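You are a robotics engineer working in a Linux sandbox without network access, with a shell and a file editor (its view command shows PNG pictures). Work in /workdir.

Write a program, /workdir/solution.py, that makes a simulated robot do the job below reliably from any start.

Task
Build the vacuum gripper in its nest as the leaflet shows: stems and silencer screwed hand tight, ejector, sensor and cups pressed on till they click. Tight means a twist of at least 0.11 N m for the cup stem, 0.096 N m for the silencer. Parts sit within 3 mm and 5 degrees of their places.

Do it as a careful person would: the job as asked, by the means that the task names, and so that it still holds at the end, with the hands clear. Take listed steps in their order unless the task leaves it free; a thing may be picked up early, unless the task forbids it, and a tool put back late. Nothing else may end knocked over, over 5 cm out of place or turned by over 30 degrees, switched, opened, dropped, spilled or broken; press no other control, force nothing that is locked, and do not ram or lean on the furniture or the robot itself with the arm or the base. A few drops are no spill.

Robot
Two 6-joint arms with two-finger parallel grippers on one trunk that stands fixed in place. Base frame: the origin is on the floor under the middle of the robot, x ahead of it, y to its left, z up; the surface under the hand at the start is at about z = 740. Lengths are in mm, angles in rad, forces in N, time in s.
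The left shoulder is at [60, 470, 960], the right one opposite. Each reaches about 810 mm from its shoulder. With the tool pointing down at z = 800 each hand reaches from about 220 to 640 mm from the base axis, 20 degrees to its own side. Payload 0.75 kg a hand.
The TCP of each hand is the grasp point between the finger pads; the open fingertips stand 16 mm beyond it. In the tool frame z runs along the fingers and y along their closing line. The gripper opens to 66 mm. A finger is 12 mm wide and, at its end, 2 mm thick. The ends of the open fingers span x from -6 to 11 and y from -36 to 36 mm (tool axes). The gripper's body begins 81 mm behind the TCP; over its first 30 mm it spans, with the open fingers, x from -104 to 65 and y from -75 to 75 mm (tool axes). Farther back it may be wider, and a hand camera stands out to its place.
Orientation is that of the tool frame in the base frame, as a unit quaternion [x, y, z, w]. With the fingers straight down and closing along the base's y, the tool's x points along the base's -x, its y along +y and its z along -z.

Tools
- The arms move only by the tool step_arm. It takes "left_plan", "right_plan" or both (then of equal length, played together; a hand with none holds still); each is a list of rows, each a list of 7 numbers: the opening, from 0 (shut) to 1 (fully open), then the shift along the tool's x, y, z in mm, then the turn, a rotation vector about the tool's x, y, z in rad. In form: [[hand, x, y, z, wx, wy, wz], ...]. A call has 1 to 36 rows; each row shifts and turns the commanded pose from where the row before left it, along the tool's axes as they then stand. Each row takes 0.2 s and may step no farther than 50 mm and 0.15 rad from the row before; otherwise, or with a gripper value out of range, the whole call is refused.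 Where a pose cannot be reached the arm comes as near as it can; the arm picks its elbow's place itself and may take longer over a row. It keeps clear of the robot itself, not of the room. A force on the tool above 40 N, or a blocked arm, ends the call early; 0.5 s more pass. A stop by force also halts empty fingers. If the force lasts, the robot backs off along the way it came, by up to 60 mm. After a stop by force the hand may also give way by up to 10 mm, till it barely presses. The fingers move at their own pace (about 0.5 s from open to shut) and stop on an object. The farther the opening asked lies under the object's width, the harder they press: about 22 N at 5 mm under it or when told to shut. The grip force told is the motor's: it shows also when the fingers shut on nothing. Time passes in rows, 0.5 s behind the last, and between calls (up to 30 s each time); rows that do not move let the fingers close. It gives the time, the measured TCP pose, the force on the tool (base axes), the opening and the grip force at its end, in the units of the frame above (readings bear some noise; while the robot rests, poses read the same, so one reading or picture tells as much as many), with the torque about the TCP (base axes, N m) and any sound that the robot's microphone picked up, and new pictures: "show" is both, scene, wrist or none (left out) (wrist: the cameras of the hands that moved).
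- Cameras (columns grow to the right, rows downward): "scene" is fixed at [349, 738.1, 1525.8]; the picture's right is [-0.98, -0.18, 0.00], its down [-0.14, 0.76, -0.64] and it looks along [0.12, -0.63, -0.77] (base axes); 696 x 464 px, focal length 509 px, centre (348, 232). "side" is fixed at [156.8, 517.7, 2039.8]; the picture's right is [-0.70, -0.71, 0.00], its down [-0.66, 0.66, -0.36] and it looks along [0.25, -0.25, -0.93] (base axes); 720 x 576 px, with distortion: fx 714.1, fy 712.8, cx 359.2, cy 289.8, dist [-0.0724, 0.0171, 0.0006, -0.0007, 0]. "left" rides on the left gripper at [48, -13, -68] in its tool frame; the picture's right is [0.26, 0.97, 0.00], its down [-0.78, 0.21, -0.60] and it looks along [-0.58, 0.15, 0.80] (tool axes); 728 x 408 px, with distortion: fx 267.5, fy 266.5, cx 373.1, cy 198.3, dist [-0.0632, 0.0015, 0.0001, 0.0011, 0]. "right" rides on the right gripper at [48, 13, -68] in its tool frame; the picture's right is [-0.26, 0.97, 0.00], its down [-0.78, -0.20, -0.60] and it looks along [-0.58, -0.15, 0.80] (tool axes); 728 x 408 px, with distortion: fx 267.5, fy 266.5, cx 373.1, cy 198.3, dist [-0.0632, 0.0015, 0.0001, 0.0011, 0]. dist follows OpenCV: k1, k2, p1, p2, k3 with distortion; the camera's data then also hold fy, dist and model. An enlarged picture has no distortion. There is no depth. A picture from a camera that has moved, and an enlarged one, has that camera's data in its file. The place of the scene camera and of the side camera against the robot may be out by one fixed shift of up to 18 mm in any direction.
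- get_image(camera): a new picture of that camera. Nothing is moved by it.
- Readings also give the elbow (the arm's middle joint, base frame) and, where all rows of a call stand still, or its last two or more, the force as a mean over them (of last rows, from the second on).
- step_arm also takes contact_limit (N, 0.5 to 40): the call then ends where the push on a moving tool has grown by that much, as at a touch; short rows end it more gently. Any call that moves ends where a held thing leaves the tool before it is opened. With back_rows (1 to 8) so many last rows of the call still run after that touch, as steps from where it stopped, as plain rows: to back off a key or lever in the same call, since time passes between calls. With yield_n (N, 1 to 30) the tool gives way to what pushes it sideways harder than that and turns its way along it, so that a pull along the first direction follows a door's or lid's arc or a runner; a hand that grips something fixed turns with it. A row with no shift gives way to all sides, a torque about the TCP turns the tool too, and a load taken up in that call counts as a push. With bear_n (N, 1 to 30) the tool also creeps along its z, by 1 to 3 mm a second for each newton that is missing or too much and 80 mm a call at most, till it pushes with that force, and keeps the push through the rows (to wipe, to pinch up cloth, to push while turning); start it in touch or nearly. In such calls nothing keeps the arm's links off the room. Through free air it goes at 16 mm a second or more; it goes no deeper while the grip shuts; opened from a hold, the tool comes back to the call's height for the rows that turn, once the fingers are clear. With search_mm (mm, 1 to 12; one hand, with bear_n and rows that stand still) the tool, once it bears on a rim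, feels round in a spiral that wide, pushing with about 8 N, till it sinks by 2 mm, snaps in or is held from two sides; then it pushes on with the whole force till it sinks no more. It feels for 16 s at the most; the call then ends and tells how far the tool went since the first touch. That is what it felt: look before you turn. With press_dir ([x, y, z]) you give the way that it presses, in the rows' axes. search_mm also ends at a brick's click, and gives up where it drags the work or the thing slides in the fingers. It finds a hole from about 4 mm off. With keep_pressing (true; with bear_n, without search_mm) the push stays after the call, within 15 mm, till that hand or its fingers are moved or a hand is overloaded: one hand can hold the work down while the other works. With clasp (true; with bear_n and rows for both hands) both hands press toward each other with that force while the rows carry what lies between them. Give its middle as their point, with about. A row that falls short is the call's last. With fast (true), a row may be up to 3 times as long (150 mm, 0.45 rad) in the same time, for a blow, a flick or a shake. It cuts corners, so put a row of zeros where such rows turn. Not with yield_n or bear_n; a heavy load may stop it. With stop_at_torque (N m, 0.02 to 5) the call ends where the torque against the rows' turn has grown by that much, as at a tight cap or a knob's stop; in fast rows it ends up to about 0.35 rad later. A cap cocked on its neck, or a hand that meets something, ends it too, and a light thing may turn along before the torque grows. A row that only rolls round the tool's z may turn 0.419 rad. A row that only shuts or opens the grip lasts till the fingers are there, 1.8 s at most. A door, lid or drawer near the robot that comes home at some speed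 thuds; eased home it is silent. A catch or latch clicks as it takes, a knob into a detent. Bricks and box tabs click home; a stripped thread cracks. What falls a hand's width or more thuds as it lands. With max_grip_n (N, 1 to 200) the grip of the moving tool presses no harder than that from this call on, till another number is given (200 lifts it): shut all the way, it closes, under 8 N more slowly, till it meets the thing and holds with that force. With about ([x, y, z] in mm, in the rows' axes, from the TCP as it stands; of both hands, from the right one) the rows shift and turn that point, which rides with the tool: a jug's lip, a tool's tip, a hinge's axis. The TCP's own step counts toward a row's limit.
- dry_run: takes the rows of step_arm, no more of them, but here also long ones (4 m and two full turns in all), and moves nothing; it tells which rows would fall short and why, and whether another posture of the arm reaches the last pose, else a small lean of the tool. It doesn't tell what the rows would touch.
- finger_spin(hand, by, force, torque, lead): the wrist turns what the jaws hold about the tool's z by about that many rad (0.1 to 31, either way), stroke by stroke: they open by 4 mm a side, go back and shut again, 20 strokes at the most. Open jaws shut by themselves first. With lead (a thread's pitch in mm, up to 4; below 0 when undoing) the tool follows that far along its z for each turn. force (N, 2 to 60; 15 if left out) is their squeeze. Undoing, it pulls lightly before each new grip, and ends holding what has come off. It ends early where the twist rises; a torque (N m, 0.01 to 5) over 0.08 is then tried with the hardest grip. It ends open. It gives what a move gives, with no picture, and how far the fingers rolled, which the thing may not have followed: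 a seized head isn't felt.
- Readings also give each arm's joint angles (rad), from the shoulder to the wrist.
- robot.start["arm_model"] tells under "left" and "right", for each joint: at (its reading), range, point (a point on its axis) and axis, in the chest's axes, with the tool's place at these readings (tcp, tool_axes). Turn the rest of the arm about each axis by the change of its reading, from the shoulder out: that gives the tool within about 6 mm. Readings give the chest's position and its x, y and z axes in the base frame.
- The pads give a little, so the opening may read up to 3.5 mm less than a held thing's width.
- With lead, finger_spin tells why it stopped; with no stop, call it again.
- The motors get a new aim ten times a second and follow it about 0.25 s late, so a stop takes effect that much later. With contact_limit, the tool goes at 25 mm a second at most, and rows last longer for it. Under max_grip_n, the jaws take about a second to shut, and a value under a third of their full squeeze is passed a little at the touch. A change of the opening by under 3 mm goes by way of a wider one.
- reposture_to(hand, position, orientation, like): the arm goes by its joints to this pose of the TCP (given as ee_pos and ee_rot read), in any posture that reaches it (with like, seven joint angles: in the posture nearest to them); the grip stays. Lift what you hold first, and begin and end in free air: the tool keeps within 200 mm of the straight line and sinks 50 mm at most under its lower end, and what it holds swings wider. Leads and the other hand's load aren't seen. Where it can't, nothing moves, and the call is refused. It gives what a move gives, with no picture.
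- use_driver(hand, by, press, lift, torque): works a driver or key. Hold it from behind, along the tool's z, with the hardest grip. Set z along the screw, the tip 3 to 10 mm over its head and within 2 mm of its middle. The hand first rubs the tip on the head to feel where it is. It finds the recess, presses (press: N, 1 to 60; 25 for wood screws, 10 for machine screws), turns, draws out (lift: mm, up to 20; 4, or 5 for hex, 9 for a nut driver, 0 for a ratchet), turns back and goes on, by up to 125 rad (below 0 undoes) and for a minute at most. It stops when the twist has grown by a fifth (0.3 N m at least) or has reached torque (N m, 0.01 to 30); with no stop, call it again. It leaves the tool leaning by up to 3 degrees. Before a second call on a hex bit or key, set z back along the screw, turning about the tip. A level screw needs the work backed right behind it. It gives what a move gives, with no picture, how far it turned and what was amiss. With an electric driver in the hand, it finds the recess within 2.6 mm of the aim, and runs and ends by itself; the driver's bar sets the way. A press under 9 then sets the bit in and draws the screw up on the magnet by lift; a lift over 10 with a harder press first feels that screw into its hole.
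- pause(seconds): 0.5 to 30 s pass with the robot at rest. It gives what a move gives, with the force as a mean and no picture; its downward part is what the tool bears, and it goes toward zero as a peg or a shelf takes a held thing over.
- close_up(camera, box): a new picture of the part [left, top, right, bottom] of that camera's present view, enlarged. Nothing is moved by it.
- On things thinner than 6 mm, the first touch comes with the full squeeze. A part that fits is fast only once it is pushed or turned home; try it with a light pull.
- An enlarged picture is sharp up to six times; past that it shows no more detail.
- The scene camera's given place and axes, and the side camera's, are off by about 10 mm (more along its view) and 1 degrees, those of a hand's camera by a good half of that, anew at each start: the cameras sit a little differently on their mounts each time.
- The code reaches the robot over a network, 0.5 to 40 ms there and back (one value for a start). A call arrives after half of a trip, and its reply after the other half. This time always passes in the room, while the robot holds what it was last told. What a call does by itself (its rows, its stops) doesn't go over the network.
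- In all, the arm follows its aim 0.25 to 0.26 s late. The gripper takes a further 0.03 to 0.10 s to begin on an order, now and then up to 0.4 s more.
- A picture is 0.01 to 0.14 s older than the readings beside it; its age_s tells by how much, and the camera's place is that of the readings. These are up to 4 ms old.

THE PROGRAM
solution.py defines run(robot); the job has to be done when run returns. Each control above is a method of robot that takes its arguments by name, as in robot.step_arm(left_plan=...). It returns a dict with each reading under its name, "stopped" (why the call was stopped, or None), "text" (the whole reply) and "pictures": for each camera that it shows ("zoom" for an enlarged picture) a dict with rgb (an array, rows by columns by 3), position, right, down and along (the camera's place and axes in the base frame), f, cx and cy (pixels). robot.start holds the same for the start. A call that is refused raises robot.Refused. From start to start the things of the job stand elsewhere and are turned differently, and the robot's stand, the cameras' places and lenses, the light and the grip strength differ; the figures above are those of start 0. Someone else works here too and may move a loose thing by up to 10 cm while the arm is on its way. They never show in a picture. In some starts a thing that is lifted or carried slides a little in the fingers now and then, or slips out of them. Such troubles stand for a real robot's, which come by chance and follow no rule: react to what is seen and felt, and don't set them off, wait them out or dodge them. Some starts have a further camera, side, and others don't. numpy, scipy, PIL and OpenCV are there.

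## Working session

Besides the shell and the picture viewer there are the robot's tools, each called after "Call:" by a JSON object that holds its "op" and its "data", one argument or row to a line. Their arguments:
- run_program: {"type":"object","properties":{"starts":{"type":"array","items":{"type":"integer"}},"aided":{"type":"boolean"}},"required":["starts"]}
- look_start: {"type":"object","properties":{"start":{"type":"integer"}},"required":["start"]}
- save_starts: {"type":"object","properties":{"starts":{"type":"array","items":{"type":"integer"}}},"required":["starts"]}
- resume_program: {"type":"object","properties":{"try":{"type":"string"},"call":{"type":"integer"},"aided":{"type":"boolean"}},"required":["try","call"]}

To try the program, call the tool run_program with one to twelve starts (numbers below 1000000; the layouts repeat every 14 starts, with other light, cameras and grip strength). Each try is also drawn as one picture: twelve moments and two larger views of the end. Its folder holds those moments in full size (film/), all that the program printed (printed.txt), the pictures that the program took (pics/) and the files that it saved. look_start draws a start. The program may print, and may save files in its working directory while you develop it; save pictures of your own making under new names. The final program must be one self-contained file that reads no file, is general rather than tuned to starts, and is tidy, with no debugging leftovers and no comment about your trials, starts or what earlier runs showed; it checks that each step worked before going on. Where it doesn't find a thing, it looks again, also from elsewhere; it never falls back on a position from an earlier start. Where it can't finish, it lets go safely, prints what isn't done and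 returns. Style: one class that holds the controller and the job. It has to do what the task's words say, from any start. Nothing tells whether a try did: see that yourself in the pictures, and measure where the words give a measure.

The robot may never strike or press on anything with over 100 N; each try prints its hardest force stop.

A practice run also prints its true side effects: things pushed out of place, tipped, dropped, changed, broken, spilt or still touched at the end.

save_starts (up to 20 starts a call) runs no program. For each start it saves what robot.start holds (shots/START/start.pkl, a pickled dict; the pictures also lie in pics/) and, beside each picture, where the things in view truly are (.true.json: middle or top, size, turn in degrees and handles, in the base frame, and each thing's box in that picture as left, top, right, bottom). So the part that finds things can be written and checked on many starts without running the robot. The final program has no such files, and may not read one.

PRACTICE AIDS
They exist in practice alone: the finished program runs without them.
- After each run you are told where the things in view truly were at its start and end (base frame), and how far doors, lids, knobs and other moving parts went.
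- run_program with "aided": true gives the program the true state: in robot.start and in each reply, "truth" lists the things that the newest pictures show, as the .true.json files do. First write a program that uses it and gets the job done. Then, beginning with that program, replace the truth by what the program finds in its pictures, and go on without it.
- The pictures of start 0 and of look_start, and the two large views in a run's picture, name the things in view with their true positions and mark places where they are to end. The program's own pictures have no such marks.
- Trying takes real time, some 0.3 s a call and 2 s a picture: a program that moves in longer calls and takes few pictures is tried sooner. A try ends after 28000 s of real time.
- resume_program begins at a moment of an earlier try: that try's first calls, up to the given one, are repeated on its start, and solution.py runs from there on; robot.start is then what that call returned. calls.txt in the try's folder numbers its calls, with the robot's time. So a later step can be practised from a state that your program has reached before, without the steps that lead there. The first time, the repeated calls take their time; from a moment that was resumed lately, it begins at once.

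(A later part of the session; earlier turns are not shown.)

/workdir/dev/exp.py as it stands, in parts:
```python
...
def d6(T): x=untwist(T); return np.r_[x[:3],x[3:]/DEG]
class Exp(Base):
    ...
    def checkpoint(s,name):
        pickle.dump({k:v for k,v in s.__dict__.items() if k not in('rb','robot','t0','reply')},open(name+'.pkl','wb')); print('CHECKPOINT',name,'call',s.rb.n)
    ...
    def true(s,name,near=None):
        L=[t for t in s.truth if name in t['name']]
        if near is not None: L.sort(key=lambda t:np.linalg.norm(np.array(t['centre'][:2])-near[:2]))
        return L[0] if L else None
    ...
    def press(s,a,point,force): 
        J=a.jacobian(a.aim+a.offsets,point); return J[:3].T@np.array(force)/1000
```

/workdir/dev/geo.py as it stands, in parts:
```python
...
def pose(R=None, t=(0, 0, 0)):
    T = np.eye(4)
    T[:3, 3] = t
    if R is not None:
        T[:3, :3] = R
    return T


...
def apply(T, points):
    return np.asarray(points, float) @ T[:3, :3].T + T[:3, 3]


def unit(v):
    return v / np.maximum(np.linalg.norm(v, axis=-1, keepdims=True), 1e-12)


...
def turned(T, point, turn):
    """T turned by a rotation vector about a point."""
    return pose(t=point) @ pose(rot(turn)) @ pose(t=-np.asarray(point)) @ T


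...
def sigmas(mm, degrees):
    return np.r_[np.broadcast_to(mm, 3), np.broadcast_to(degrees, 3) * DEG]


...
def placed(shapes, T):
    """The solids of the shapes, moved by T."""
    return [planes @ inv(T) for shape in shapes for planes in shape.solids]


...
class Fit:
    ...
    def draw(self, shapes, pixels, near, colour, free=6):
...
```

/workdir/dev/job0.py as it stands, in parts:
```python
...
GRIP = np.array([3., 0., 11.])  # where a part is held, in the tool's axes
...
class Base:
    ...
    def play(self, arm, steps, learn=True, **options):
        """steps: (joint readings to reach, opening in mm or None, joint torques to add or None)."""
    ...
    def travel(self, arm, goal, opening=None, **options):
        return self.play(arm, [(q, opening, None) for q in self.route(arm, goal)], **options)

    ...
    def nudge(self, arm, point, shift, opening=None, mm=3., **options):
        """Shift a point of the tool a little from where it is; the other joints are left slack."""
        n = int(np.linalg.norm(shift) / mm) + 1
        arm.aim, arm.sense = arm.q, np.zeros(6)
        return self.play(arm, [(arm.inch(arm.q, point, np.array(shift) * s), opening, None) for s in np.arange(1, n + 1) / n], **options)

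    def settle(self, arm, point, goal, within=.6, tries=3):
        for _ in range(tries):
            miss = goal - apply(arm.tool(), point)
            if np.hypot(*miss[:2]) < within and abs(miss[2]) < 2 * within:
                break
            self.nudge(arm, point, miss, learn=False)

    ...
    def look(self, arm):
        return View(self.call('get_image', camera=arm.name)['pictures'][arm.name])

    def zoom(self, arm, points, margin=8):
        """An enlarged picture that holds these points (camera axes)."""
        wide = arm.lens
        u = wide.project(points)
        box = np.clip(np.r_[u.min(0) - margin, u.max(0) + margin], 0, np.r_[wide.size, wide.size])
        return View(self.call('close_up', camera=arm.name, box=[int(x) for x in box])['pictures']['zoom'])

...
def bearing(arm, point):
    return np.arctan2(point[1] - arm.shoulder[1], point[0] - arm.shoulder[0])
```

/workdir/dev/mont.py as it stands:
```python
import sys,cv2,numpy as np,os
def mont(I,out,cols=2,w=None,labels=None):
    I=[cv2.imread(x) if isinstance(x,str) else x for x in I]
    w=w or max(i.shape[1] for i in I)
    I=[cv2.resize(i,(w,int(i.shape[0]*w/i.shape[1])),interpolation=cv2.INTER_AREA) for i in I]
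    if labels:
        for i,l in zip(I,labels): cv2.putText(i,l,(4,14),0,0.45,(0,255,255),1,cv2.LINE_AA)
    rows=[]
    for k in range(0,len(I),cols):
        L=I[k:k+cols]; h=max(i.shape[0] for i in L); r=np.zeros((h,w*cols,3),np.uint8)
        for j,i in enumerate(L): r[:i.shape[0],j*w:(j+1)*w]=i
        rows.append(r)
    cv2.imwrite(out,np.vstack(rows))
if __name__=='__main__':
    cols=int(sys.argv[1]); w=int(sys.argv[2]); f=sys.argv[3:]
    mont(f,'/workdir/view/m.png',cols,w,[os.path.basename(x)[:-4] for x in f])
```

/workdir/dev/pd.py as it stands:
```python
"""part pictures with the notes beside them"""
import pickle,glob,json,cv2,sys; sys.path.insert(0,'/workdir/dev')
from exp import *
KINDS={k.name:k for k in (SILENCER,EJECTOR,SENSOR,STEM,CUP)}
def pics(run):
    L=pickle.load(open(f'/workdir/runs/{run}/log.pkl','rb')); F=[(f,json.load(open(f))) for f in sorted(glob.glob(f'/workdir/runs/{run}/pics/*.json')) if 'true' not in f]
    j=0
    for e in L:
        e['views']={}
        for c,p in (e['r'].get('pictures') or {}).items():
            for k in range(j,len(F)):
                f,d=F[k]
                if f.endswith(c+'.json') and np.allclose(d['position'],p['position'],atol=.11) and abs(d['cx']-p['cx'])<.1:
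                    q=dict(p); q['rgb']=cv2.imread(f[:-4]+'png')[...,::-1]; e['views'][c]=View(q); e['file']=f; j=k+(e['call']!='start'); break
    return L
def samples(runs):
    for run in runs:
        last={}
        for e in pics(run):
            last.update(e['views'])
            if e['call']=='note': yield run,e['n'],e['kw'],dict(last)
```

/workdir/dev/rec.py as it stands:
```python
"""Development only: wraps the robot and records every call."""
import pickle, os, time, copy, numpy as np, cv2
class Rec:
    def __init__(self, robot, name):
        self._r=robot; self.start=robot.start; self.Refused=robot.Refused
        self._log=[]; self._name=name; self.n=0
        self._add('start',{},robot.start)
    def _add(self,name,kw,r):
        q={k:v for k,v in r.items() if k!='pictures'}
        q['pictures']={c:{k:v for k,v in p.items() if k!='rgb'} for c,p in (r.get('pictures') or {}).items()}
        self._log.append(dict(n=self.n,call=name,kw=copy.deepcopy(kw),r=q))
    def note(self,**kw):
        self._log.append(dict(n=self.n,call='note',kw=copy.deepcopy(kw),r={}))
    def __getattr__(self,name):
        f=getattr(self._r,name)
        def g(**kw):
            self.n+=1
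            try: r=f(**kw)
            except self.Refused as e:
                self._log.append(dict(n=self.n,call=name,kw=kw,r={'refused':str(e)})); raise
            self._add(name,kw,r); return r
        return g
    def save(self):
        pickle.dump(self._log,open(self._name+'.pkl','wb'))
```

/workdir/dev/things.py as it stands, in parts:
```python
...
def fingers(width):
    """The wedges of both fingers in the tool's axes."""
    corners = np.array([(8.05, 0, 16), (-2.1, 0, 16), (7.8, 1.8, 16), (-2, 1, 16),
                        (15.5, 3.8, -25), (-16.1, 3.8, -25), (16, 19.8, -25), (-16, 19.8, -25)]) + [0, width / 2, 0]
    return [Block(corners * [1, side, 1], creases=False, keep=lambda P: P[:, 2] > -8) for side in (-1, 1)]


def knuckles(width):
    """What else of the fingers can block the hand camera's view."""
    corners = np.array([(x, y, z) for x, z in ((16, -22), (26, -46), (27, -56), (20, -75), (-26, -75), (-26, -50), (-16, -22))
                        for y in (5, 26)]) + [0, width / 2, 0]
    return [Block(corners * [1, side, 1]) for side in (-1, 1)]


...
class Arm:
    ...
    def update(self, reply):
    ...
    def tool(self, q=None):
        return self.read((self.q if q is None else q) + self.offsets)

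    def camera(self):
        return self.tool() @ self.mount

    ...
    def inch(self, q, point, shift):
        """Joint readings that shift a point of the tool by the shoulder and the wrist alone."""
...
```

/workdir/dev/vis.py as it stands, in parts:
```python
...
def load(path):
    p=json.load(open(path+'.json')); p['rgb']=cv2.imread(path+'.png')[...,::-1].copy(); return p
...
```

Call:
{"op": "resume_program", "data": {
  "try": "021_start0",
  "call": 327,
  "aided": true
}}

```text
start 0: the program ran to its end; ended at 444 s after 79 calls; force stops 0; side effects: none; picture: runs/022_start0/film.png
truly, at the start (base frame, mm): silencer middle [539.0, 382.0, 770.0], turned -95.0 degrees; ejector cartridge middle [544.0, 436.0, 764.0], turned -95.0 degrees; vacuum sensor middle [535.0, 329.0, 766.0], turned -95.0 degrees; cup stem middle [414.0, 479.0, 771.0], turned -101.0 degrees; cup stem middle [404.0, 432.0, 771.0], turned -101.0 degrees; cup stem middle [395.0, 385.0, 771.0], turned -101.0 degrees; cup stem middle [385.0, 337.0, 771.0], turned -101.0 degrees; suction cup middle [479.0, -10.0, 773.0], turned -76.0 degrees; suction cup middle [495.0, -74.0, 773.0], turned -76.0 degrees; suction cup middle [510.0, -138.0, 773.0], turned -76.0 degrees; suction cup middle [526.0, -202.0, 773.0], turned -76.0 degrees; cup holder middle [502.0, -106.0, 752.0], turned -76.0 degrees; gripper frame middle [524.0, 150.0, 771.0], turned -90.0 degrees; stem holder middle [399.0, 408.0, 749.0], turned -101.0 degrees; fittings holder middle [539.0, 382.0, 749.0], turned -95.0 degrees
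truly, at the end (base frame, mm): silencer middle [524.0, 143.0, 809.0], turned -135.0 degrees; ejector cartridge middle [524.0, 187.0, 808.0], turned -123.0 degrees; vacuum sensor middle [524.0, 101.0, 799.0], turned -120.0 degrees; cup stem middle [414.0, 479.0, 771.0], turned -102.0 degrees; cup stem middle [404.0, 432.0, 771.0], turned -102.0 degrees; cup stem middle [394.0, 385.0, 771.0], turned -102.0 degrees; cup stem middle [573.0, 66.0, 800.0], turned -111.0 degrees; suction cup middle [479.0, -10.0, 773.0], turned -76.0 degrees; suction cup middle [514.0, 47.0, 754.0], turned 120.0 degrees; suction cup middle [510.0, -138.0, 773.0], turned -76.0 degrees; suction cup middle [526.0, -202.0, 773.0], turned -76.0 degrees; gripper frame middle [524.0, 148.0, 774.0], turned -90.0 degrees; cup holder middle [502.0, -106.0, 752.0], turned -76.0 degrees; leaflet middle [768.0, 229.0, 873.0], turned -108.0 degrees; fittings holder middle [540.0, 383.0, 749.0], turned -95.0 degrees; stem holder middle [399.0, 409.0, 749.0], turned -102.0 degrees
9] ([383.0, -3.0, 755.0], -60.0, 0, [740.0, 770.0]) 0
open #35 t=410 z 11.9 w 55.8 0.0 F [1.4, 3.1, -4.9] ([383.0, -3.0, 755.0], -60.0, 0, [740.0, 769.0]) 0
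up #37 t=412 z 51.3 w 55.8 0.1 F [6.5, 8.9, -3.8] ([383.0, -3.0, 755.0], -60.0, 0, [740.0, 769.0]) 0
CHECKPOINT set call 38
 see 0.80 3.36 [-2.42  0.26  2.77 -0.24 -0.29  0.06]
round #44 t=422 z 12.5 w 55.8 0.0 F [-2.8, 5.2, 2.7] ([383.0, -3.0, 755.0], -60.0, 0, [740.0, 769.0]) 0
shut #46 t=423 z 12.2 w 31.0 22.0 F [-4.7, 4.9, 1.9] ([383.0, -3.0, 755.0], -60.0, 0, [740.0, 770.0]) 0
lift #49 t=425 z 61.4 w 31.0 22.1 F [0.7, -2.1, -5.2] ([384.0, -2.0, 804.0], -61.0, 1, [789.0, 819.0]) 0
 in hand 0.83 3.61 [ 0.29  0.62  1.83 -0.07 -0.78  0.02]
CHECKPOINT cup_picked call 50
 frame 0.84 [ 0.34  0.61 -3.25] tip [ 4.2   1.95 15.26] [-0.21  1.03] ([577.0, 72.0, 853.0], -23.0, 1, [838.0, 868.0])
hover #54 t=431 grip [564.94  63.71 841.89] dq [  0.1   5.8 -15.7   1.5  13.2  -1.4] w 31.0 22.5 F [-9.6, 7.8, 1.2] [-0.07, -0.2, -0.04]
 frame 0.85 [-0.89  0.39  1.88] tip [ 1.25 -0.89  2.1 ] [1.64 1.3 ] ([574.0, 70.0, 842.0], -22.0, 3, [826.0, 858.0])
hover #56 t=432 grip [564.06  64.49 841.65] dq [-0.4  4.2 -4.6  0.9  1.8 -1.9] w 31.0 21.5 F [4.0, -3.2, -3.5] [-0.12, -0.15, -0.02]
 frame 0.81 [ 0.46  0.2  -0.08] tip [-0.14 -0.25  1.96] [2.06 1.11] ([573.0, 70.0, 841.0], -22.0, 3, [825.0, 857.0])
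CHECKPOINT cup_aligned call 57
down #59 t=433 z 0.2 w 31.0 22.1 F [-8.3, 7.0, 4.7] ([575.0, 69.0, 842.0], -22.0, 3, [826.0, 858.0]) 0
down #61 t=434 z -0.0 w 31.0 22.1 F [-10.2, 8.3, 3.1] ([576.0, 68.0, 841.0], -22.0, 5, [825.0, 858.0]) 0
down #63 t=435 z -0.1 w 31.0 22.0 F [-7.9, 6.4, 2.8] ([578.0, 66.0, 841.0], -22.0, 5, [825.0, 858.0]) 0
press 3 #65 t=436 z -1.4 w 31.0 21.5 F [-8.4, 6.6, 4.6] ([578.0, 65.0, 840.0], -22.0, 6, [823.0, 857.0]) 1
press 6 #67 t=437 z -3.2 w 31.0 21.9 F [0.5, -0.3, 8.4] ([579.0, 63.0, 838.0], -22.0, 6, [821.0, 855.0]) 3
press 9 #69 t=438 z -5.7 w 31.0 22.0 F [-5.8, 6.1, 9.6] ([578.0, 61.0, 836.0], -23.0, 5, [819.0, 853.0]) 6
press 12 #71 t=439 z -8.0 w 30.2 21.8 F [-2.9, 4.5, 14.4] ([578.0, 60.0, 835.0], -23.0, 5, [819.0, 852.0]) 6
press 15 #73 t=440 z -8.8 w 30.2 21.5 F [7.5, -5.2, 18.4] ([578.0, 60.0, 835.0], -23.0, 6, [818.0, 852.0]) 7
press 18 #75 t=441 z -20.5 w 26.1 22.5 F [5.4, -3.6, 15.9] ([576.0, 61.0, 835.0], -35.0, 4, [818.0, 851.0]) 7
up #79 t=444 z 21.7 w 56.2 0.0 F [16.4, -13.3, -0.3] ([514.0, 47.0, 754.0], 120.0, 66, [725.0, 782.0]) 7
CHECKPOINT cup_done call 79
92.29572057723999
```

```bash
cd /workdir; cut -c1-200 runs/022_start0/printed.txt | head -28
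```

```text
fingers 0.9563106796116505 [-0.22 -2.83  1.2   0.09 -0.05  0.11]
frame 0.9230769230769231 684 [-1.    2.72 -0.5   3.53  3.81 -2.81]
   [ 0.18 -0.12  0.2  -4.9   0.68 -0.96] [539.07 136.52 793.78   0.     0.    -1.28] [ 0.04  0.04 -0.06  0.04  0.05  0.01]
 #5 t=385 grip [394.97  48.77 888.19] dq [-1.3 -1.3  8.2  0.  -8.1 -1.4] w 65.9 0.2 F [1.0, 0.8, 2.5] [-0.13, 0.07, 0.09]
frame 0.8542857142857143 544 [-4.2   0.91  0.43 -0.19 -0.71  0.  ]
   [-0.02 -0.62  1.41 -4.29  0.06 -1.08] [534.63 134.53 792.14   0.     0.    -1.63] [-0.57 -0.03  0.24  0.04 -0.22 -0.08]
 #6 t=388 grip [413.55  20.04 901.84] dq [-0.7 -5.6  3.2 10.3 -3.  -6.5] w 65.9 0.1 F [8.6, 11.8, -1.0] [-0.1, 0.15, -0.03]
frame 0.7677419354838709 465 [ 3.19 -0.65  0.6   0.37 -0.5   0.24]
   [ 0.01 -0.54  1.57 -4.15 -0.27 -0.93] [535.37 134.06 790.78   0.     0.    -1.88] [ 1.54  0.24 -0.14  0.41 -0.24  0.35]
 see 0.74 3.35 [-7.43  0.55 -1.79 -0.19  0.63  0.07]
round #14 t=396 z 12.7 w 56.0 0.1 F [1.3, 1.4, 1.6] ([495.0, -74.0, 773.0], -76.0, 0, [758.0, 787.0]) 0
shut #16 t=397 z 12.2 w 29.3 21.6 F [2.2, 1.9, 4.3] ([495.0, -74.0, 773.0], -76.0, 0, [758.0, 788.0]) 0
lift #19 t=399 z 59.8 w 29.3 21.7 F [0.7, 0.1, -4.4] ([493.0, -75.0, 820.0], -76.0, 0, [806.0, 835.0]) 0
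 in hand 0.74 2.97 [ 0.06  0.5   1.64 -0.18 -0.07  0.  ]
over #23 t=404 z 17.0 w 29.0 22.2 F [-0.2, -0.2, 2.9] ([383.0, -3.0, 761.0], -60.0, 1, [746.0, 776.0]) 0
down #25 t=405 z 13.2 w 29.0 21.7 F [-5.3, -7.0, 3.2] ([382.0, -4.0, 757.0], -60.0, 0, [742.0, 772.0]) 0
down #27 t=406 z 12.2 w 29.0 21.9 F [0.3, -0.5, 2.8] ([383.0, -3.0, 756.0], -60.0, 1, [741.0, 771.0]) 0
down #29 t=406 z 11.2 w 29.0 22.3 F [-6.5, -8.4, 5.0] ([383.0, -3.0, 755.0], -60.0, 0, [740.0, 770.0]) 0
down #31 t=407 z 11.1 w 29.0 22.2 F [-7.4, -10.6, 6.1] ([383.0, -3.0, 755.0], -60.0, 0, [740.0, 770.0]) 0
down #33 t=408 z 11.1 w 29.0 22.2 F [-6.3, -10.4, 5.9] ([383.0, -3.0, 755.0], -60.0, 0, [740.0, 770.0]) 0
open #35 t=410 z 11.9 w 55.8 0.0 F [1.4, 3.1, -4.9] ([383.0, -3.0, 755.0], -60.0, 0, [740.0, 769.0]) 0
up #37 t=412 z 51.3 w 55.8 0.1 F [6.5, 8.9, -3.8] ([383.0, -3.0, 755.0], -60.0, 0, [740.0, 769.0]) 0
CHECKPOINT set call 38
 see 0.80 3.36 [-2.42  0.26  2.77 -0.24 -0.29  0.06]
round #44 t=422 z 12.5 w 55.8 0.0 F [-2.8, 5.2, 2.7] ([383.0, -3.0, 755.0], -60.0, 0, [740.0, 769.0]) 0
shut #46 t=423 z 12.2 w 31.0 22.0 F [-4.7, 4.9, 1.9] ([383.0, -3.0, 755.0], -60.0, 0, [740.0, 770.0]) 0
lift #49 t=425 z 61.4 w 31.0 22.1 F [0.7, -2.1, -5.2] ([384.0, -2.0, 804.0], -61.0, 1, [789.0, 819.0]) 0
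 in hand 0.83 3.61 [ 0.29  0.62  1.83 -0.07 -0.78  0.02]
```

```bash
cd /workdir; ls runs/022_start0/*.png; f=($(ls runs/022_start0/pics/*_left.png)); echo ${#f[@]}; python3 dev/mont.py 2 728 runs/022_start0/o*CUP* runs/022_start0/o0[7-9]*.png runs/022_start0/o1*.png ${f[3]} ${f[5]} 2>/dev/null || python3 dev/mont.py 2 728 $(ls runs/022_start0/o*.png | tail -2) ${f[3]} ${f[5]} ${f[7]} ${f[-1]}
```

```text
runs/022_start0/film.png
runs/022_start0/o11_cup.png
runs/022_start0/o12_held.png
runs/022_start0/o13_cup.png
runs/022_start0/o14_held.png
17
```

View /workdir/view/m.png

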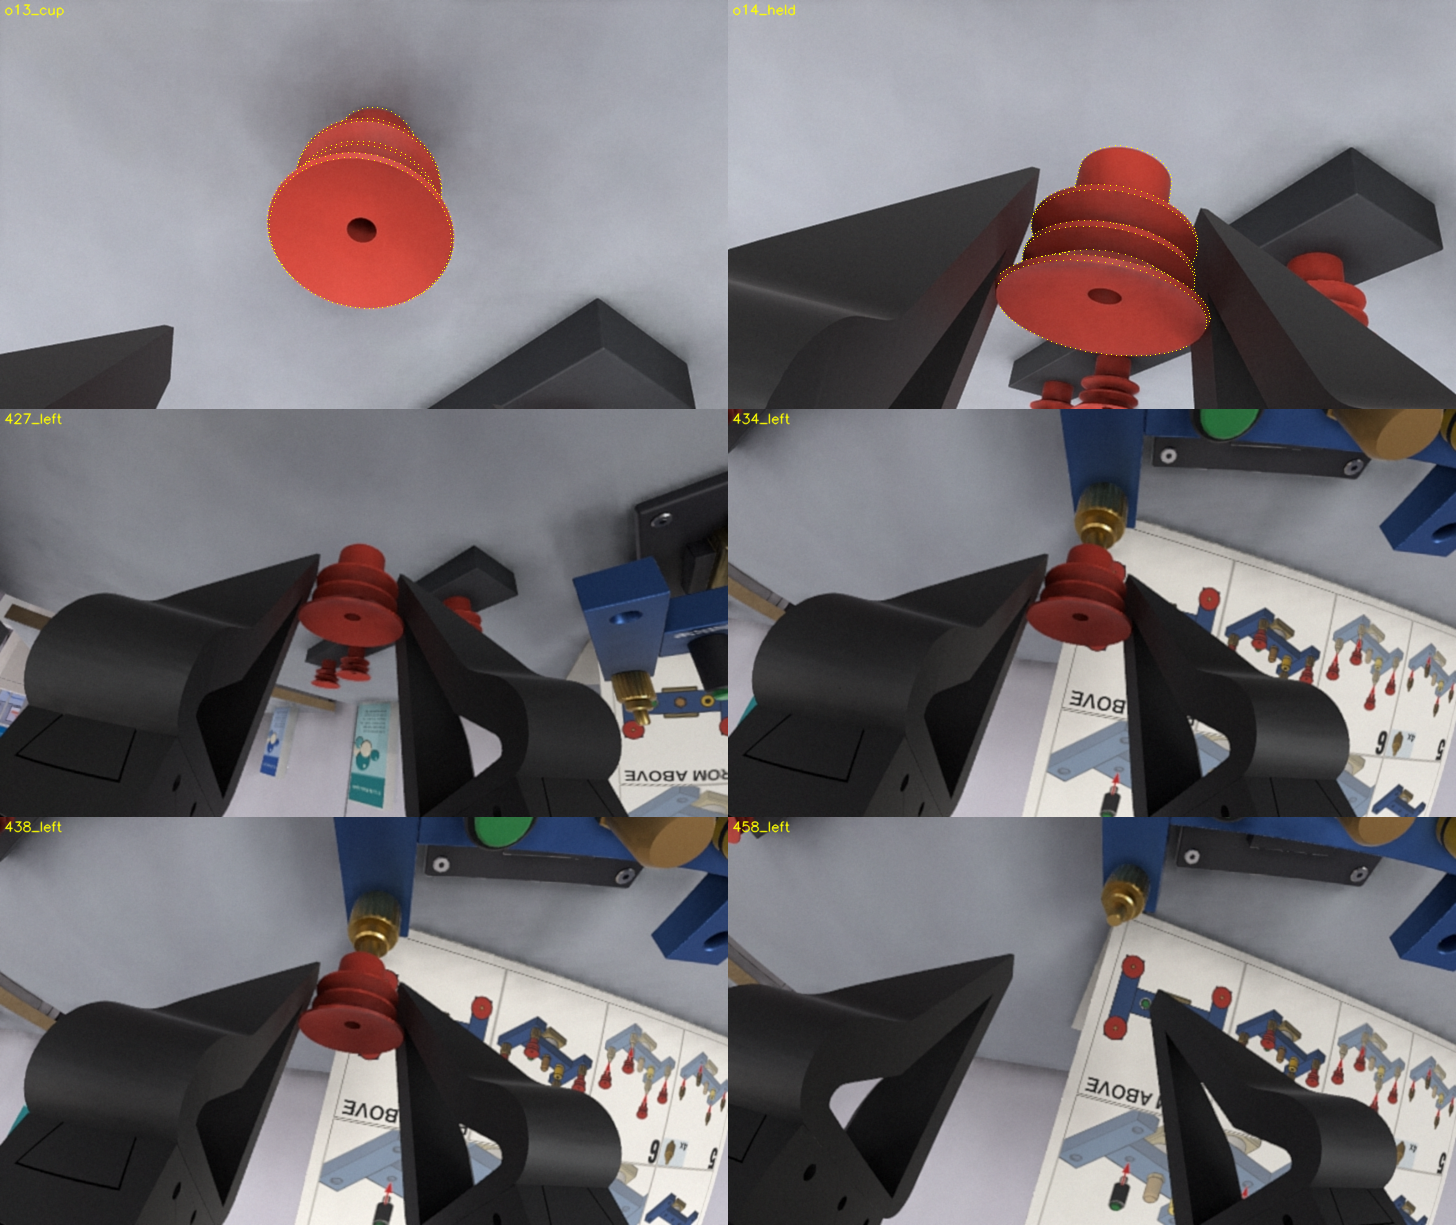

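```bash
cd /workdir; cat > /tmp/v.py <<'EOF'
import sys; sys.path.insert(0,'/workdir/dev')
from pd import *
from mont import mont
I=[]
def onframe(stems):
    return placed(SILENCER.coloured,pose())+placed(EJECTOR.shapes,pose(t=(0,43,0)))+placed(SENSOR.shapes,pose(t=(0,-43,0)))+(placed(STEM.shapes,pose(t=(49,-78,0))) if stems else [])
for run,ck,kind,ns in(('019_start0','stem_picked',STEM,(48,52,55,57,59)),('022_start0','cup_picked',CUP,(52,55,57,59,61))):
    d=pickle.load(open(f'/workdir/runs/{run}/{ck}.pkl','rb')); a=d['left']; H=d['H']; L=pics(run)
    for e in L:
        if 'left_ee_pos' in e['r']: a.update(e['r'])
        if e['n'] in ns and 'left' in e['views']:
            v=e['views']['left']; G=inv(a.camera())@a.frame
            bl=placed(fingers(a.width)+knuckles(a.width),inv(a.mount))+placed(kind.shapes,inv(a.mount)@H)+[p@inv(G) for p in onframe(kind is CUP)]
            for doubt in (sigmas(4,1),sigmas(2,.3)):
                f=Fit(v,FRAME,G,'blue',5,doubt,bl); F=a.camera()@f.T
                C=np.linalg.inv(f.weight+np.diag(doubt**-2.)); J=np.c_[np.eye(3),-np.cross(np.eye(3),[49,-78,30 if kind is CUP else 0]).T*-1]
                print(run,e['n'],'%.2f %d'%(f.share,f.count),apply(F,(49,-78,33*(kind is CUP))),d6(inv(a.frame)@F)[3:],np.sqrt(np.diag(J@C@J.T)),'tip',apply(inv(F)@a.tool()@H,(0,0,-kind.spigot)))
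            if e['n'] in ns[:2]: I.append(draw(v,FRAME,f.T,k=2,blockers=bl)[:480,400:])
mont(I,'/workdir/view/m.png',1+0,None) if 0 else mont(I,'/workdir/view/m.png',2)
EOF
python3 /tmp/v.py
```

```text
019_start0 48 0.69 120 [563.24  65.96 796.98] [-0.34  0.19  0.44] [0.27 0.07 0.24] tip [ 47.59 -80.39   9.77]
019_start0 48 0.81 126 [564.46  65.24 795.37] [-0.1   0.13  0.33] [0.31 0.1  0.29] tip [ 46.37 -79.65  11.39]
019_start0 52 0.87 108 [564.11  65.58 797.17] [ 0.01 -0.2   0.73] [0.32 0.1  0.28] tip [ 48.06 -78.46   2.65]
019_start0 52 0.78 99 [563.61  65.41 796.96] [-0.05  0.07  0.29] [0.36 0.13 0.32] tip [ 48.55 -78.29   2.86]
019_start0 55 0.88 106 [564.17  65.89 797.17] [ 0.09 -0.3   0.75] [0.35 0.11 0.29] tip [ 47.84 -77.16   3.56]
019_start0 55 0.78 96 [563.62  65.64 796.86] [-0.02  0.05  0.17] [0.37 0.13 0.33] tip [ 48.36 -76.91   3.86]
019_start0 57 0.94 132 [563.53  65.82 797.21] [ 0.09 -0.3   0.63] [0.25 0.07 0.22] tip [ 49.51 -77.99   1.82]
019_start0 57 0.86 111 [563.29  65.58 796.88] [0.04 0.01 0.26] [0.31 0.1  0.26] tip [ 49.74 -77.74   2.15]
019_start0 59 0.84 96 [563.95  65.52 796.74] [ 0.07 -0.09  0.7 ] [0.31 0.1  0.28] tip [ 48.62 -77.5   -2.41]
019_start0 59 0.74 88 [563.04  65.36 796.84] [0.03 0.02 0.08] [0.38 0.14 0.31] tip [ 49.53 -77.33  -2.51]
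022_start0 52 0.94 160 [563.82  64.58 827.15] [-0.93  0.22 -0.14] [0.38 0.28 0.69] tip [ 53.19 -76.04  48.31]
022_start0 52 0.92 152 [564.3   63.91 825.82] [-0.29  0.15  0.12] [0.32 0.28 0.54] tip [ 52.72 -75.18  49.59]
022_start0 55 0.93 158 [563.11  64.78 828.75] [-0.97  0.46 -0.17] [0.33 0.21 0.57] tip [ 50.02 -78.69  35.57]
022_start0 55 0.82 132 [563.61  63.98 827.25] [-0.22  0.12  0.14] [0.31 0.28 0.54] tip [ 49.52 -77.82  37.04]
022_start0 57 0.93 172 [563.46  65.04 828.8 ] [-1.01  0.33 -0.2 ] [0.32 0.2  0.55] tip [ 48.71 -78.15  35.26]
022_start0 57 0.91 145 [564.05  64.25 827.22] [-0.24  0.12  0.13] [0.31 0.28 0.54] tip [ 48.12 -77.28  36.81]
022_start0 59 0.95 168 [563.58  64.82 828.75] [-1.09  0.32 -0.22] [0.31 0.19 0.55] tip [ 50.06 -79.36  35.5 ]
022_start0 59 0.86 140 [564.23  63.96 827.02] [-0.25  0.12  0.14] [0.3  0.27 0.55] tip [ 49.39 -78.42  37.22]
022_start0 61 0.98 161 [563.75  64.8  828.72] [-1.    0.3  -0.19] [0.33 0.22 0.61] tip [ 51.81 -80.46  35.36]
022_start0 61 0.87 140 [564.4   64.08 827.1 ] [-0.26  0.15  0.16] [0.3  0.27 0.56] tip [ 51.14 -79.68  36.98]
```

View /workdir/view/m.png

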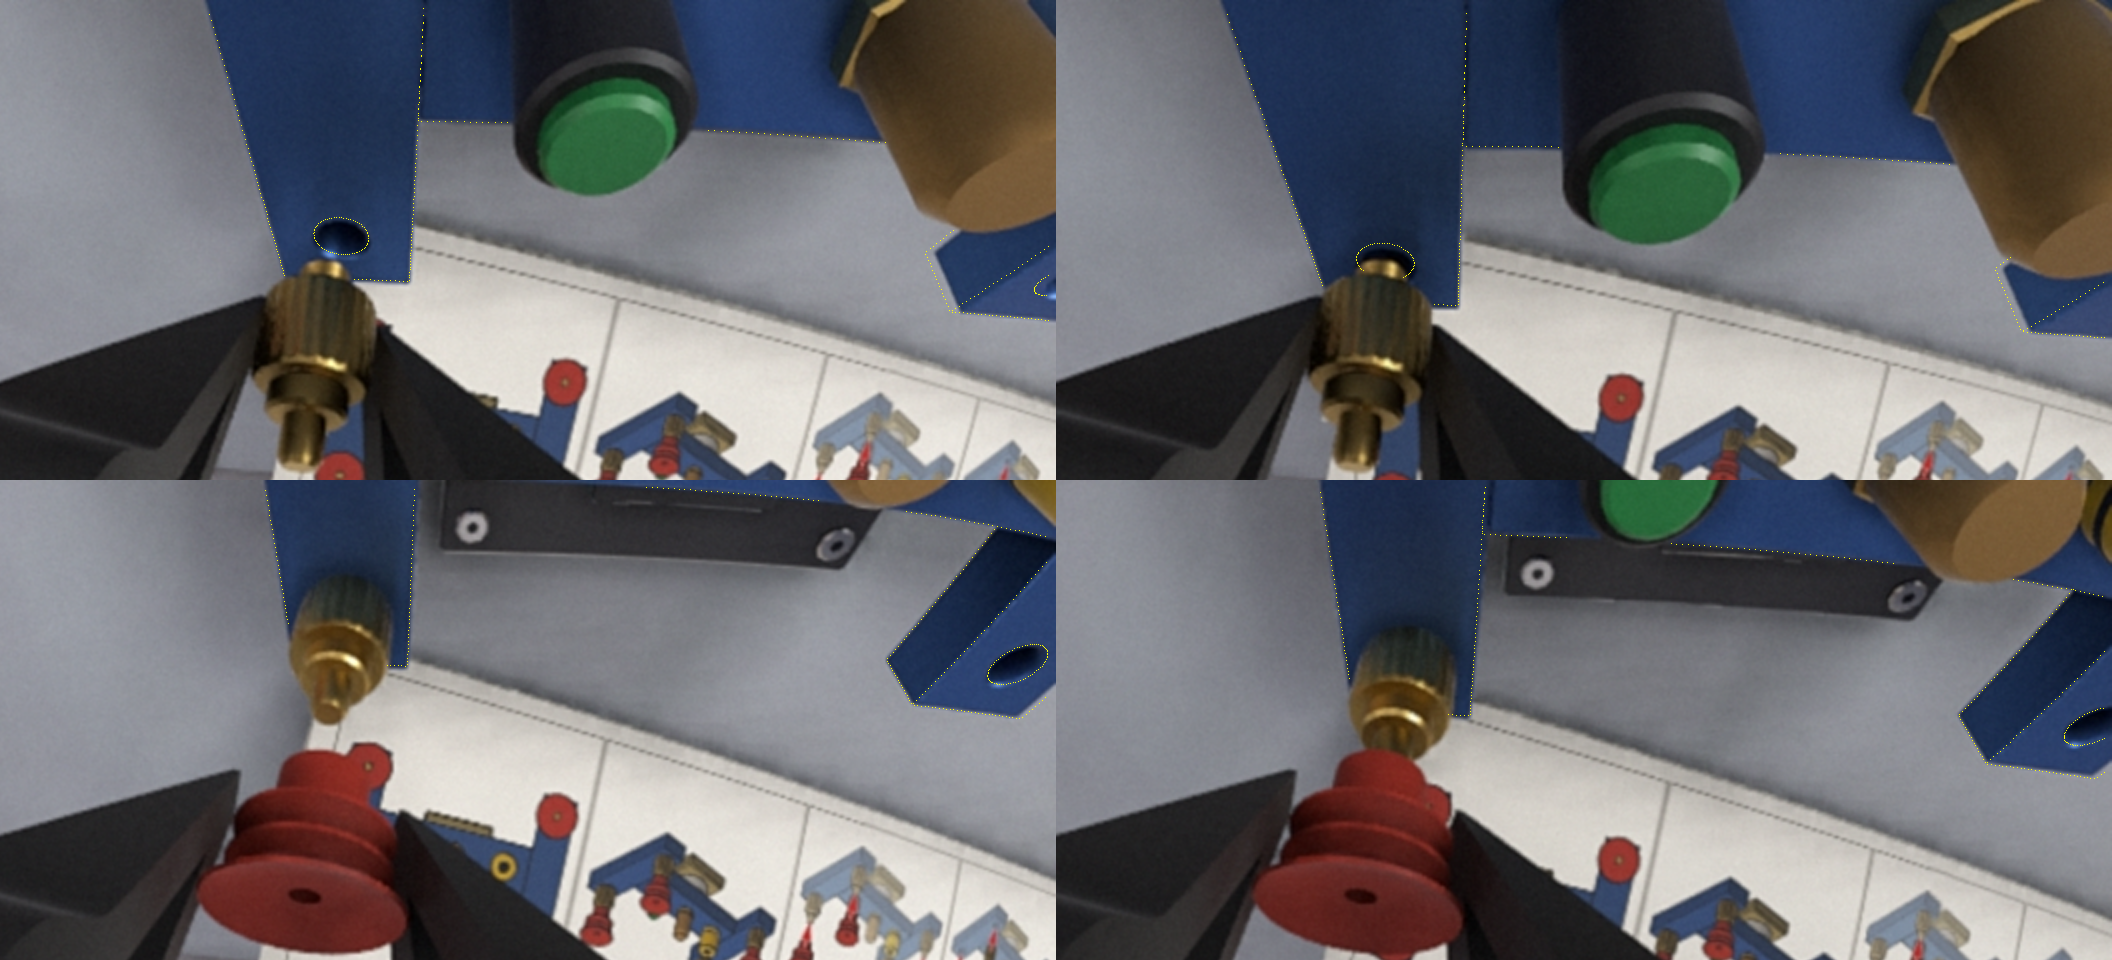

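```bash
cd /workdir; cat > solution.py <<'EOF'
import sys; sys.path.insert(0,'/workdir/dev')
from exp import *
def run(robot):
  try:
    e=Exp(robot,'/workdir/runs/022_start0/cup_picked.pkl'); a=e.left; H=e.H; tip=H[:3,3]
    xy=(49,-78); barb=apply(a.frame,(*xy,33)); near=np.array([573,72])
    def tell(tag):
        T=inv(a.camera())@pose(t=barb); e.zoom(a,apply(T,[(x,y,z) for x in(-20,20) for y in(-20,20) for z in(-33,36)]))
        t=e.true('suction',near); s=e.true('cup stem',near); r=e.reply; f=e.true('frame')
        print(tag,'#%d'%e.rb.n,(apply(a.tool(),tip)-barb).round(1),'w',a.width,'Fz',r['left_ft_force'][2],(t['centre'],t['tilt'],t['foot_top_z']),s and (s['centre'],s['foot_top_z'][1]),f and f['tilt']); return t,s
    def goal(gap):
        T=pose(t=barb+UP*gap)@inv(H); return turned(T,barb,UP*(bearing(a,barb)+20*DEG-np.arctan2(T[1,1],T[0,1])+np.pi/2))
    def lower(xy,z,step=1.5,most=5):
        want=apply(a.tool(),tip)[2]
        for k in range(14):
            now=apply(a.tool(),tip)
            if now[2]<z+.5 or now[2]-want>most: break
            want=max(min(want,now[2])-step,z-most-.1); q=a.inch(a.q,tip,np.r_[xy-now[:2],-step]); a.aim=a.q; a.sense=np.zeros(6)
            e.play(a,[(q,None,e.press(a,now,(0,0,-.8*max(0,now[2]-step-want))))],learn=False); print('    ',(apply(a.tool(),tip)-barb).round(1),'%.1f'%(want-barb[2]))
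    e.travel(a,goal(16)); e.look(a); tell('hover')
    e.settle(a,tip,barb+UP*10); e.look(a); t,s=tell('settled')
    off=np.array(s['centre'][:2])-t['centre'][:2]; g=apply(a.tool(),tip)[:2]+off; top=apply(a.tool(),tip)[2]-(t['centre'][2]-14.8-827); print('goal',g-barb[:2],top-barb[2])
    e.g=g; e.top=top; e.checkpoint('hover')
    lower(g,top+3); e.look(a); tell('low'); lower(g,top-9); e.look(a); t,s=tell('down'); e.checkpoint('down')
    if t['centre'][2]-14.8-s['foot_top_z'][1]<-1.5:
      for F in (4,6,8,10,12,14):
        now=apply(a.tool(),tip); q=a.inch(a.q,tip,-UP*.5); a.aim=a.q; a.sense=np.zeros(6)
        r=e.play(a,[(q,None,e.press(a,now,(0,0,-F)))]*2,learn=False); tell('press %d'%F)
        if 'snap' in r['text']: break
      e.play(a,[(a.q,None,None)]*2,learn=False); e.play(a,[(a.aim,56,None)]*2,learn=False); e.nudge(a,GRIP,UP*40,mm=10); tell('up')
      e.checkpoint('cup_done')
  finally: e.rb.save(); print(time.time()-e.t0)
EOF
```

```text
(no output)
```

Call:
{"op": "resume_program", "data": {
  "try": "022_start0",
  "call": 377,
  "aided": true
}}

```text
start 0: the program ran to its end; ended at 446 s after 36 calls; force stops 0; side effects: none; picture: runs/023_start0/film.png
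truly, at the start (base frame, mm): silencer middle [539.0, 382.0, 770.0], turned -95.0 degrees; ejector cartridge middle [544.0, 436.0, 764.0], turned -95.0 degrees; vacuum sensor middle [535.0, 329.0, 766.0], turned -95.0 degrees; cup stem middle [414.0, 479.0, 771.0], turned -101.0 degrees; cup stem middle [404.0, 432.0, 771.0], turned -101.0 degrees; cup stem middle [395.0, 385.0, 771.0], turned -101.0 degrees; cup stem middle [385.0, 337.0, 771.0], turned -101.0 degrees; suction cup middle [479.0, -10.0, 773.0], turned -76.0 degrees; suction cup middle [495.0, -74.0, 773.0], turned -76.0 degrees; suction cup middle [510.0, -138.0, 773.0], turned -76.0 degrees; suction cup middle [526.0, -202.0, 773.0], turned -76.0 degrees; cup holder middle [502.0, -106.0, 752.0], turned -76.0 degrees; gripper frame middle [524.0, 150.0, 771.0], turned -90.0 degrees; stem holder middle [399.0, 408.0, 749.0], turned -101.0 degrees; fittings holder middle [539.0, 382.0, 749.0], turned -95.0 degrees
truly, at the end (base frame, mm): silencer middle [524.0, 150.0, 806.0], turned -136.0 degrees; ejector cartridge middle [524.0, 193.0, 799.0], turned -124.0 degrees; vacuum sensor middle [523.0, 107.0, 802.0], turned -120.0 degrees; cup stem middle [414.0, 479.0, 771.0], turned -102.0 degrees; cup stem middle [404.0, 432.0, 771.0], turned -102.0 degrees; cup stem middle [394.0, 385.0, 771.0], turned -102.0 degrees; cup stem middle [572.0, 71.0, 807.0], turned -112.0 degrees; suction cup middle [479.0, -10.0, 773.0], turned -76.0 degrees; suction cup middle [572.0, 71.0, 833.0], turned -27.0 degrees; suction cup middle [510.0, -138.0, 773.0], turned -76.0 degrees; suction cup middle [526.0, -202.0, 773.0], turned -76.0 degrees; gripper frame middle [524.0, 150.0, 771.0], turned -91.0 degrees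; cup holder middle [502.0, -106.0, 752.0], turned -76.0 degrees; leaflet middle [768.0, 229.0, 873.0], turned -108.0 degrees; fittings holder middle [540.0, 383.0, 749.0], turned -95.0 degrees; stem holder middle [399.0, 409.0, 749.0], turned -102.0 degrees
hover #3 [ 3.8  4.  16.3] w 30.7 Fz 2.2 ([576.0, 73.0, 856.0], 0, [841.0, 871.0]) ([572.0, 71.0, 807.0], 827.0) 0
settled #7 [-0.1 -0.5  9.3] w 30.7 Fz -5.2 ([572.0, 69.0, 849.0], 2, [833.0, 864.0]) ([572.0, 71.0, 807.0], 827.0) 0
goal [-0.1   1.54] 2.0872313349742626
CHECKPOINT hover call 7
     [-0.1  2.6  7. ] 7.8
     [-0.8  1.2  4.3] 5.5
low #11 [-0.8  1.2  4.3] w 30.7 Fz 1.7 ([572.0, 70.0, 844.0], 2, [828.0, 859.0]) ([572.0, 71.0, 807.0], 827.0) 0
     [ 0.4 -0.   2.4] 2.8
     [-0.4  2.1 -0.8] 0.9
     [ 1.9  0.5 -4.1] -2.3
     [ 1.3  1.2 -4.6] -5.6
     [ 1.1  1.6 -5.3] -7.1
     [ 1.   1.5 -5.5] -8.6
  # 18 step_arm None ['heard: snap']
     [ 0.   1.7 -6.7] -10.1
down #20 [ 0.   1.7 -6.7] w 30.6 Fz 5.3 ([573.0, 71.0, 833.0], 4, [817.0, 849.0]) ([572.0, 71.0, 806.0], 827.0) 0
CHECKPOINT down call 20
press 4 #22 [-0.5  2.3 -7.5] w 30.4 Fz 3.1 ([573.0, 71.0, 833.0], 2, [817.0, 848.0]) ([572.0, 71.0, 806.0], 827.0) 1
press 6 #24 [-0.4  2.3 -8. ] w 30.2 Fz 5.8 ([573.0, 71.0, 833.0], 1, [817.0, 848.0]) ([573.0, 71.0, 806.0], 827.0) 1
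press 8 #26 [-2.   1.  -8.4] w 30.1 Fz 7.7 ([572.0, 70.0, 832.0], 1, [817.0, 847.0]) ([572.0, 70.0, 806.0], 827.0) 1
press 10 #28 [-2.3  0.1 -9.1] w 30.1 Fz 12.7 ([572.0, 70.0, 832.0], 1, [817.0, 847.0]) ([572.0, 70.0, 806.0], 826.0) 1
press 12 #30 [-2.5  0.  -9.1] w 30.1 Fz 13.2 ([572.0, 70.0, 832.0], 1, [817.0, 847.0]) ([572.0, 70.0, 806.0], 826.0) 1
press 14 #32 [-2.7 -0.3 -9.6] w 30.1 Fz 15.2 ([572.0, 70.0, 832.0], 1, [817.0, 847.0]) ([572.0, 70.0, 805.0], 826.0) 1
up #36 [ 0.9 -1.7 32.9] w 55.8 Fz -1.6 ([572.0, 71.0, 833.0], 0, [818.0, 848.0]) ([572.0, 71.0, 807.0], 827.0) 0
CHECKPOINT cup_done call 36
42.56828832626343
```

```bash
cd /workdir; cat > /tmp/v.py <<'EOF'
import sys; sys.path.insert(0,'/workdir/dev')
from pd import *
from mont import mont
I=[]
d=pickle.load(open('/workdir/runs/023_start0/hover.pkl','rb')); a=d['left']; H=d['H']; L=pics('023_start0'); hole=pose(t=(49,-78,0))
for e in L:
    if 'left_ee_pos' in e['r']: a.update(e['r'])
    if 'zoom' in e['views'] and e['n'] in(3,7,11,22,24,30,36):
        v=e['views']['zoom']; G=inv(a.camera())@a.frame; own=placed(fingers(a.width)+knuckles(a.width),inv(a.mount))
        Gc=inv(a.mount)@H if e['n']<36 else G@hole@pose(t=(0,0,24))
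        c=max((Fit(v,CUP.shapes,Gc,'red',r,sigmas(4,4),own,step=.7,search=True) for r in(0,5)),key=lambda f:f.merit)
        s=max((Fit(v,STEM.shapes,G@hole,'warm',r,sigmas(4,2),own+placed(CUP.shapes,c.T),step=.7,search=True) for r in(0,5)),key=lambda f:f.merit)
        bl=own+placed(CUP.shapes,c.T)+placed(STEM.shapes,s.T)+placed(SENSOR.shapes,G@pose(t=(0,-43,0)))
        f=Fit(v,FRAME,G,'blue',4,sigmas(4,1),bl,step=1)
        R=lambda T:(a.camera()@T)[:3,3]
        print(e['n'],'f %.0f'%v.f[0],'cup %.2f'%c.score,d6(inv(Gc)@c.T),'stem %.2f'%s.score,'cup-stem',R(c.T)-R(s.T),'stem-frame',R(s.T)-R(f.T@hole),'%.2f'%f.share,'stem',R(s.T),'dist %.1f %.1f'%(np.linalg.norm(c.T[:3,3]),np.linalg.norm(s.T[:3,3])), unit(a.camera()[:3,3]-R(s.T)))
        if e['n'] in(7,24):
            im=draw(v,CUP.shapes,c.T,k=3,blockers=own); draw(v,STEM.shapes,s.T,im,k=3,col=(0,255,0),blockers=placed(CUP.shapes,c.T)); draw(v,FRAME,f.T,im,k=3,col=(0,0,255),blockers=bl); I.append(im[:,650:1550])
mont(I,'/workdir/view/m.png',2)
EOF
python3 /tmp/v.py
```

```text
3 f 498 cup 0.80 [-0.47  0.41 -0.33 -0.09  0.14 -0.  ] stem 0.75 cup-stem [ 4.09  1.91 47.41] stem-frame [0.5  0.03 0.39] 0.98 stem [562.58  65.58 797.91] dist 106.1 139.1 [-0.54  0.14  0.83]
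7 f 502 cup 0.83 [-0.46  0.32 -0.4  -0.13  0.19  0.  ] stem 0.73 cup-stem [ 0.42 -2.77 39.96] stem-frame [0.08 0.12 1.  ] 1.00 stem [562.43  65.77 798.26] dist 106.2 135.2 [-0.57  0.11  0.81]
11 f 491 cup 0.79 [-0.45  0.31 -0.39 -0.14  0.18 -0.  ] stem 0.70 cup-stem [-0.46 -1.05 34.94] stem-frame [-0.05  0.13  0.87] 0.99 stem [562.65  65.72 798.26] dist 106.2 132.1 [-0.59  0.12  0.8 ]
22 f 464 cup 0.82 [ 0.3  -0.71  0.12 -2.4  -1.63 -0.  ] stem 0.59 cup-stem [ 0.88 -0.23 23.71] stem-frame [-0.05  0.26  1.25] 1.00 stem [562.85  65.66 798.17] dist 106.8 123.7 [-0.61  0.13  0.78]
24 f 460 cup 0.82 [ 0.59 -0.91  0.34 -3.08 -2.52 -0.  ] stem 0.63 cup-stem [ 0.95 -0.24 23.65] stem-frame [0.03 0.26 1.29] 1.00 stem [563.2   65.62 797.96] dist 107.0 123.8 [-0.61  0.13  0.78]
30 f 464 cup 0.81 [ 1.79 -0.88  1.15 -3.26 -5.03 -0.  ] stem 0.71 cup-stem [ 0.63 -0.62 23.53] stem-frame [-0.59  0.19  1.57] 1.00 stem [562.48  64.56 797.64] dist 107.0 124.0 [-0.6   0.13  0.79]
36 f 571 cup 0.78 [-0.15  1.89  3.42 -1.94 -0.47  0.  ] stem 0.77 cup-stem [ 0.89 -0.12 21.86] stem-frame [-0.48  0.2   3.32] 1.00 stem [562.49  65.68 801.94] dist 134.8 153.0 [-0.47  0.09  0.88]
```

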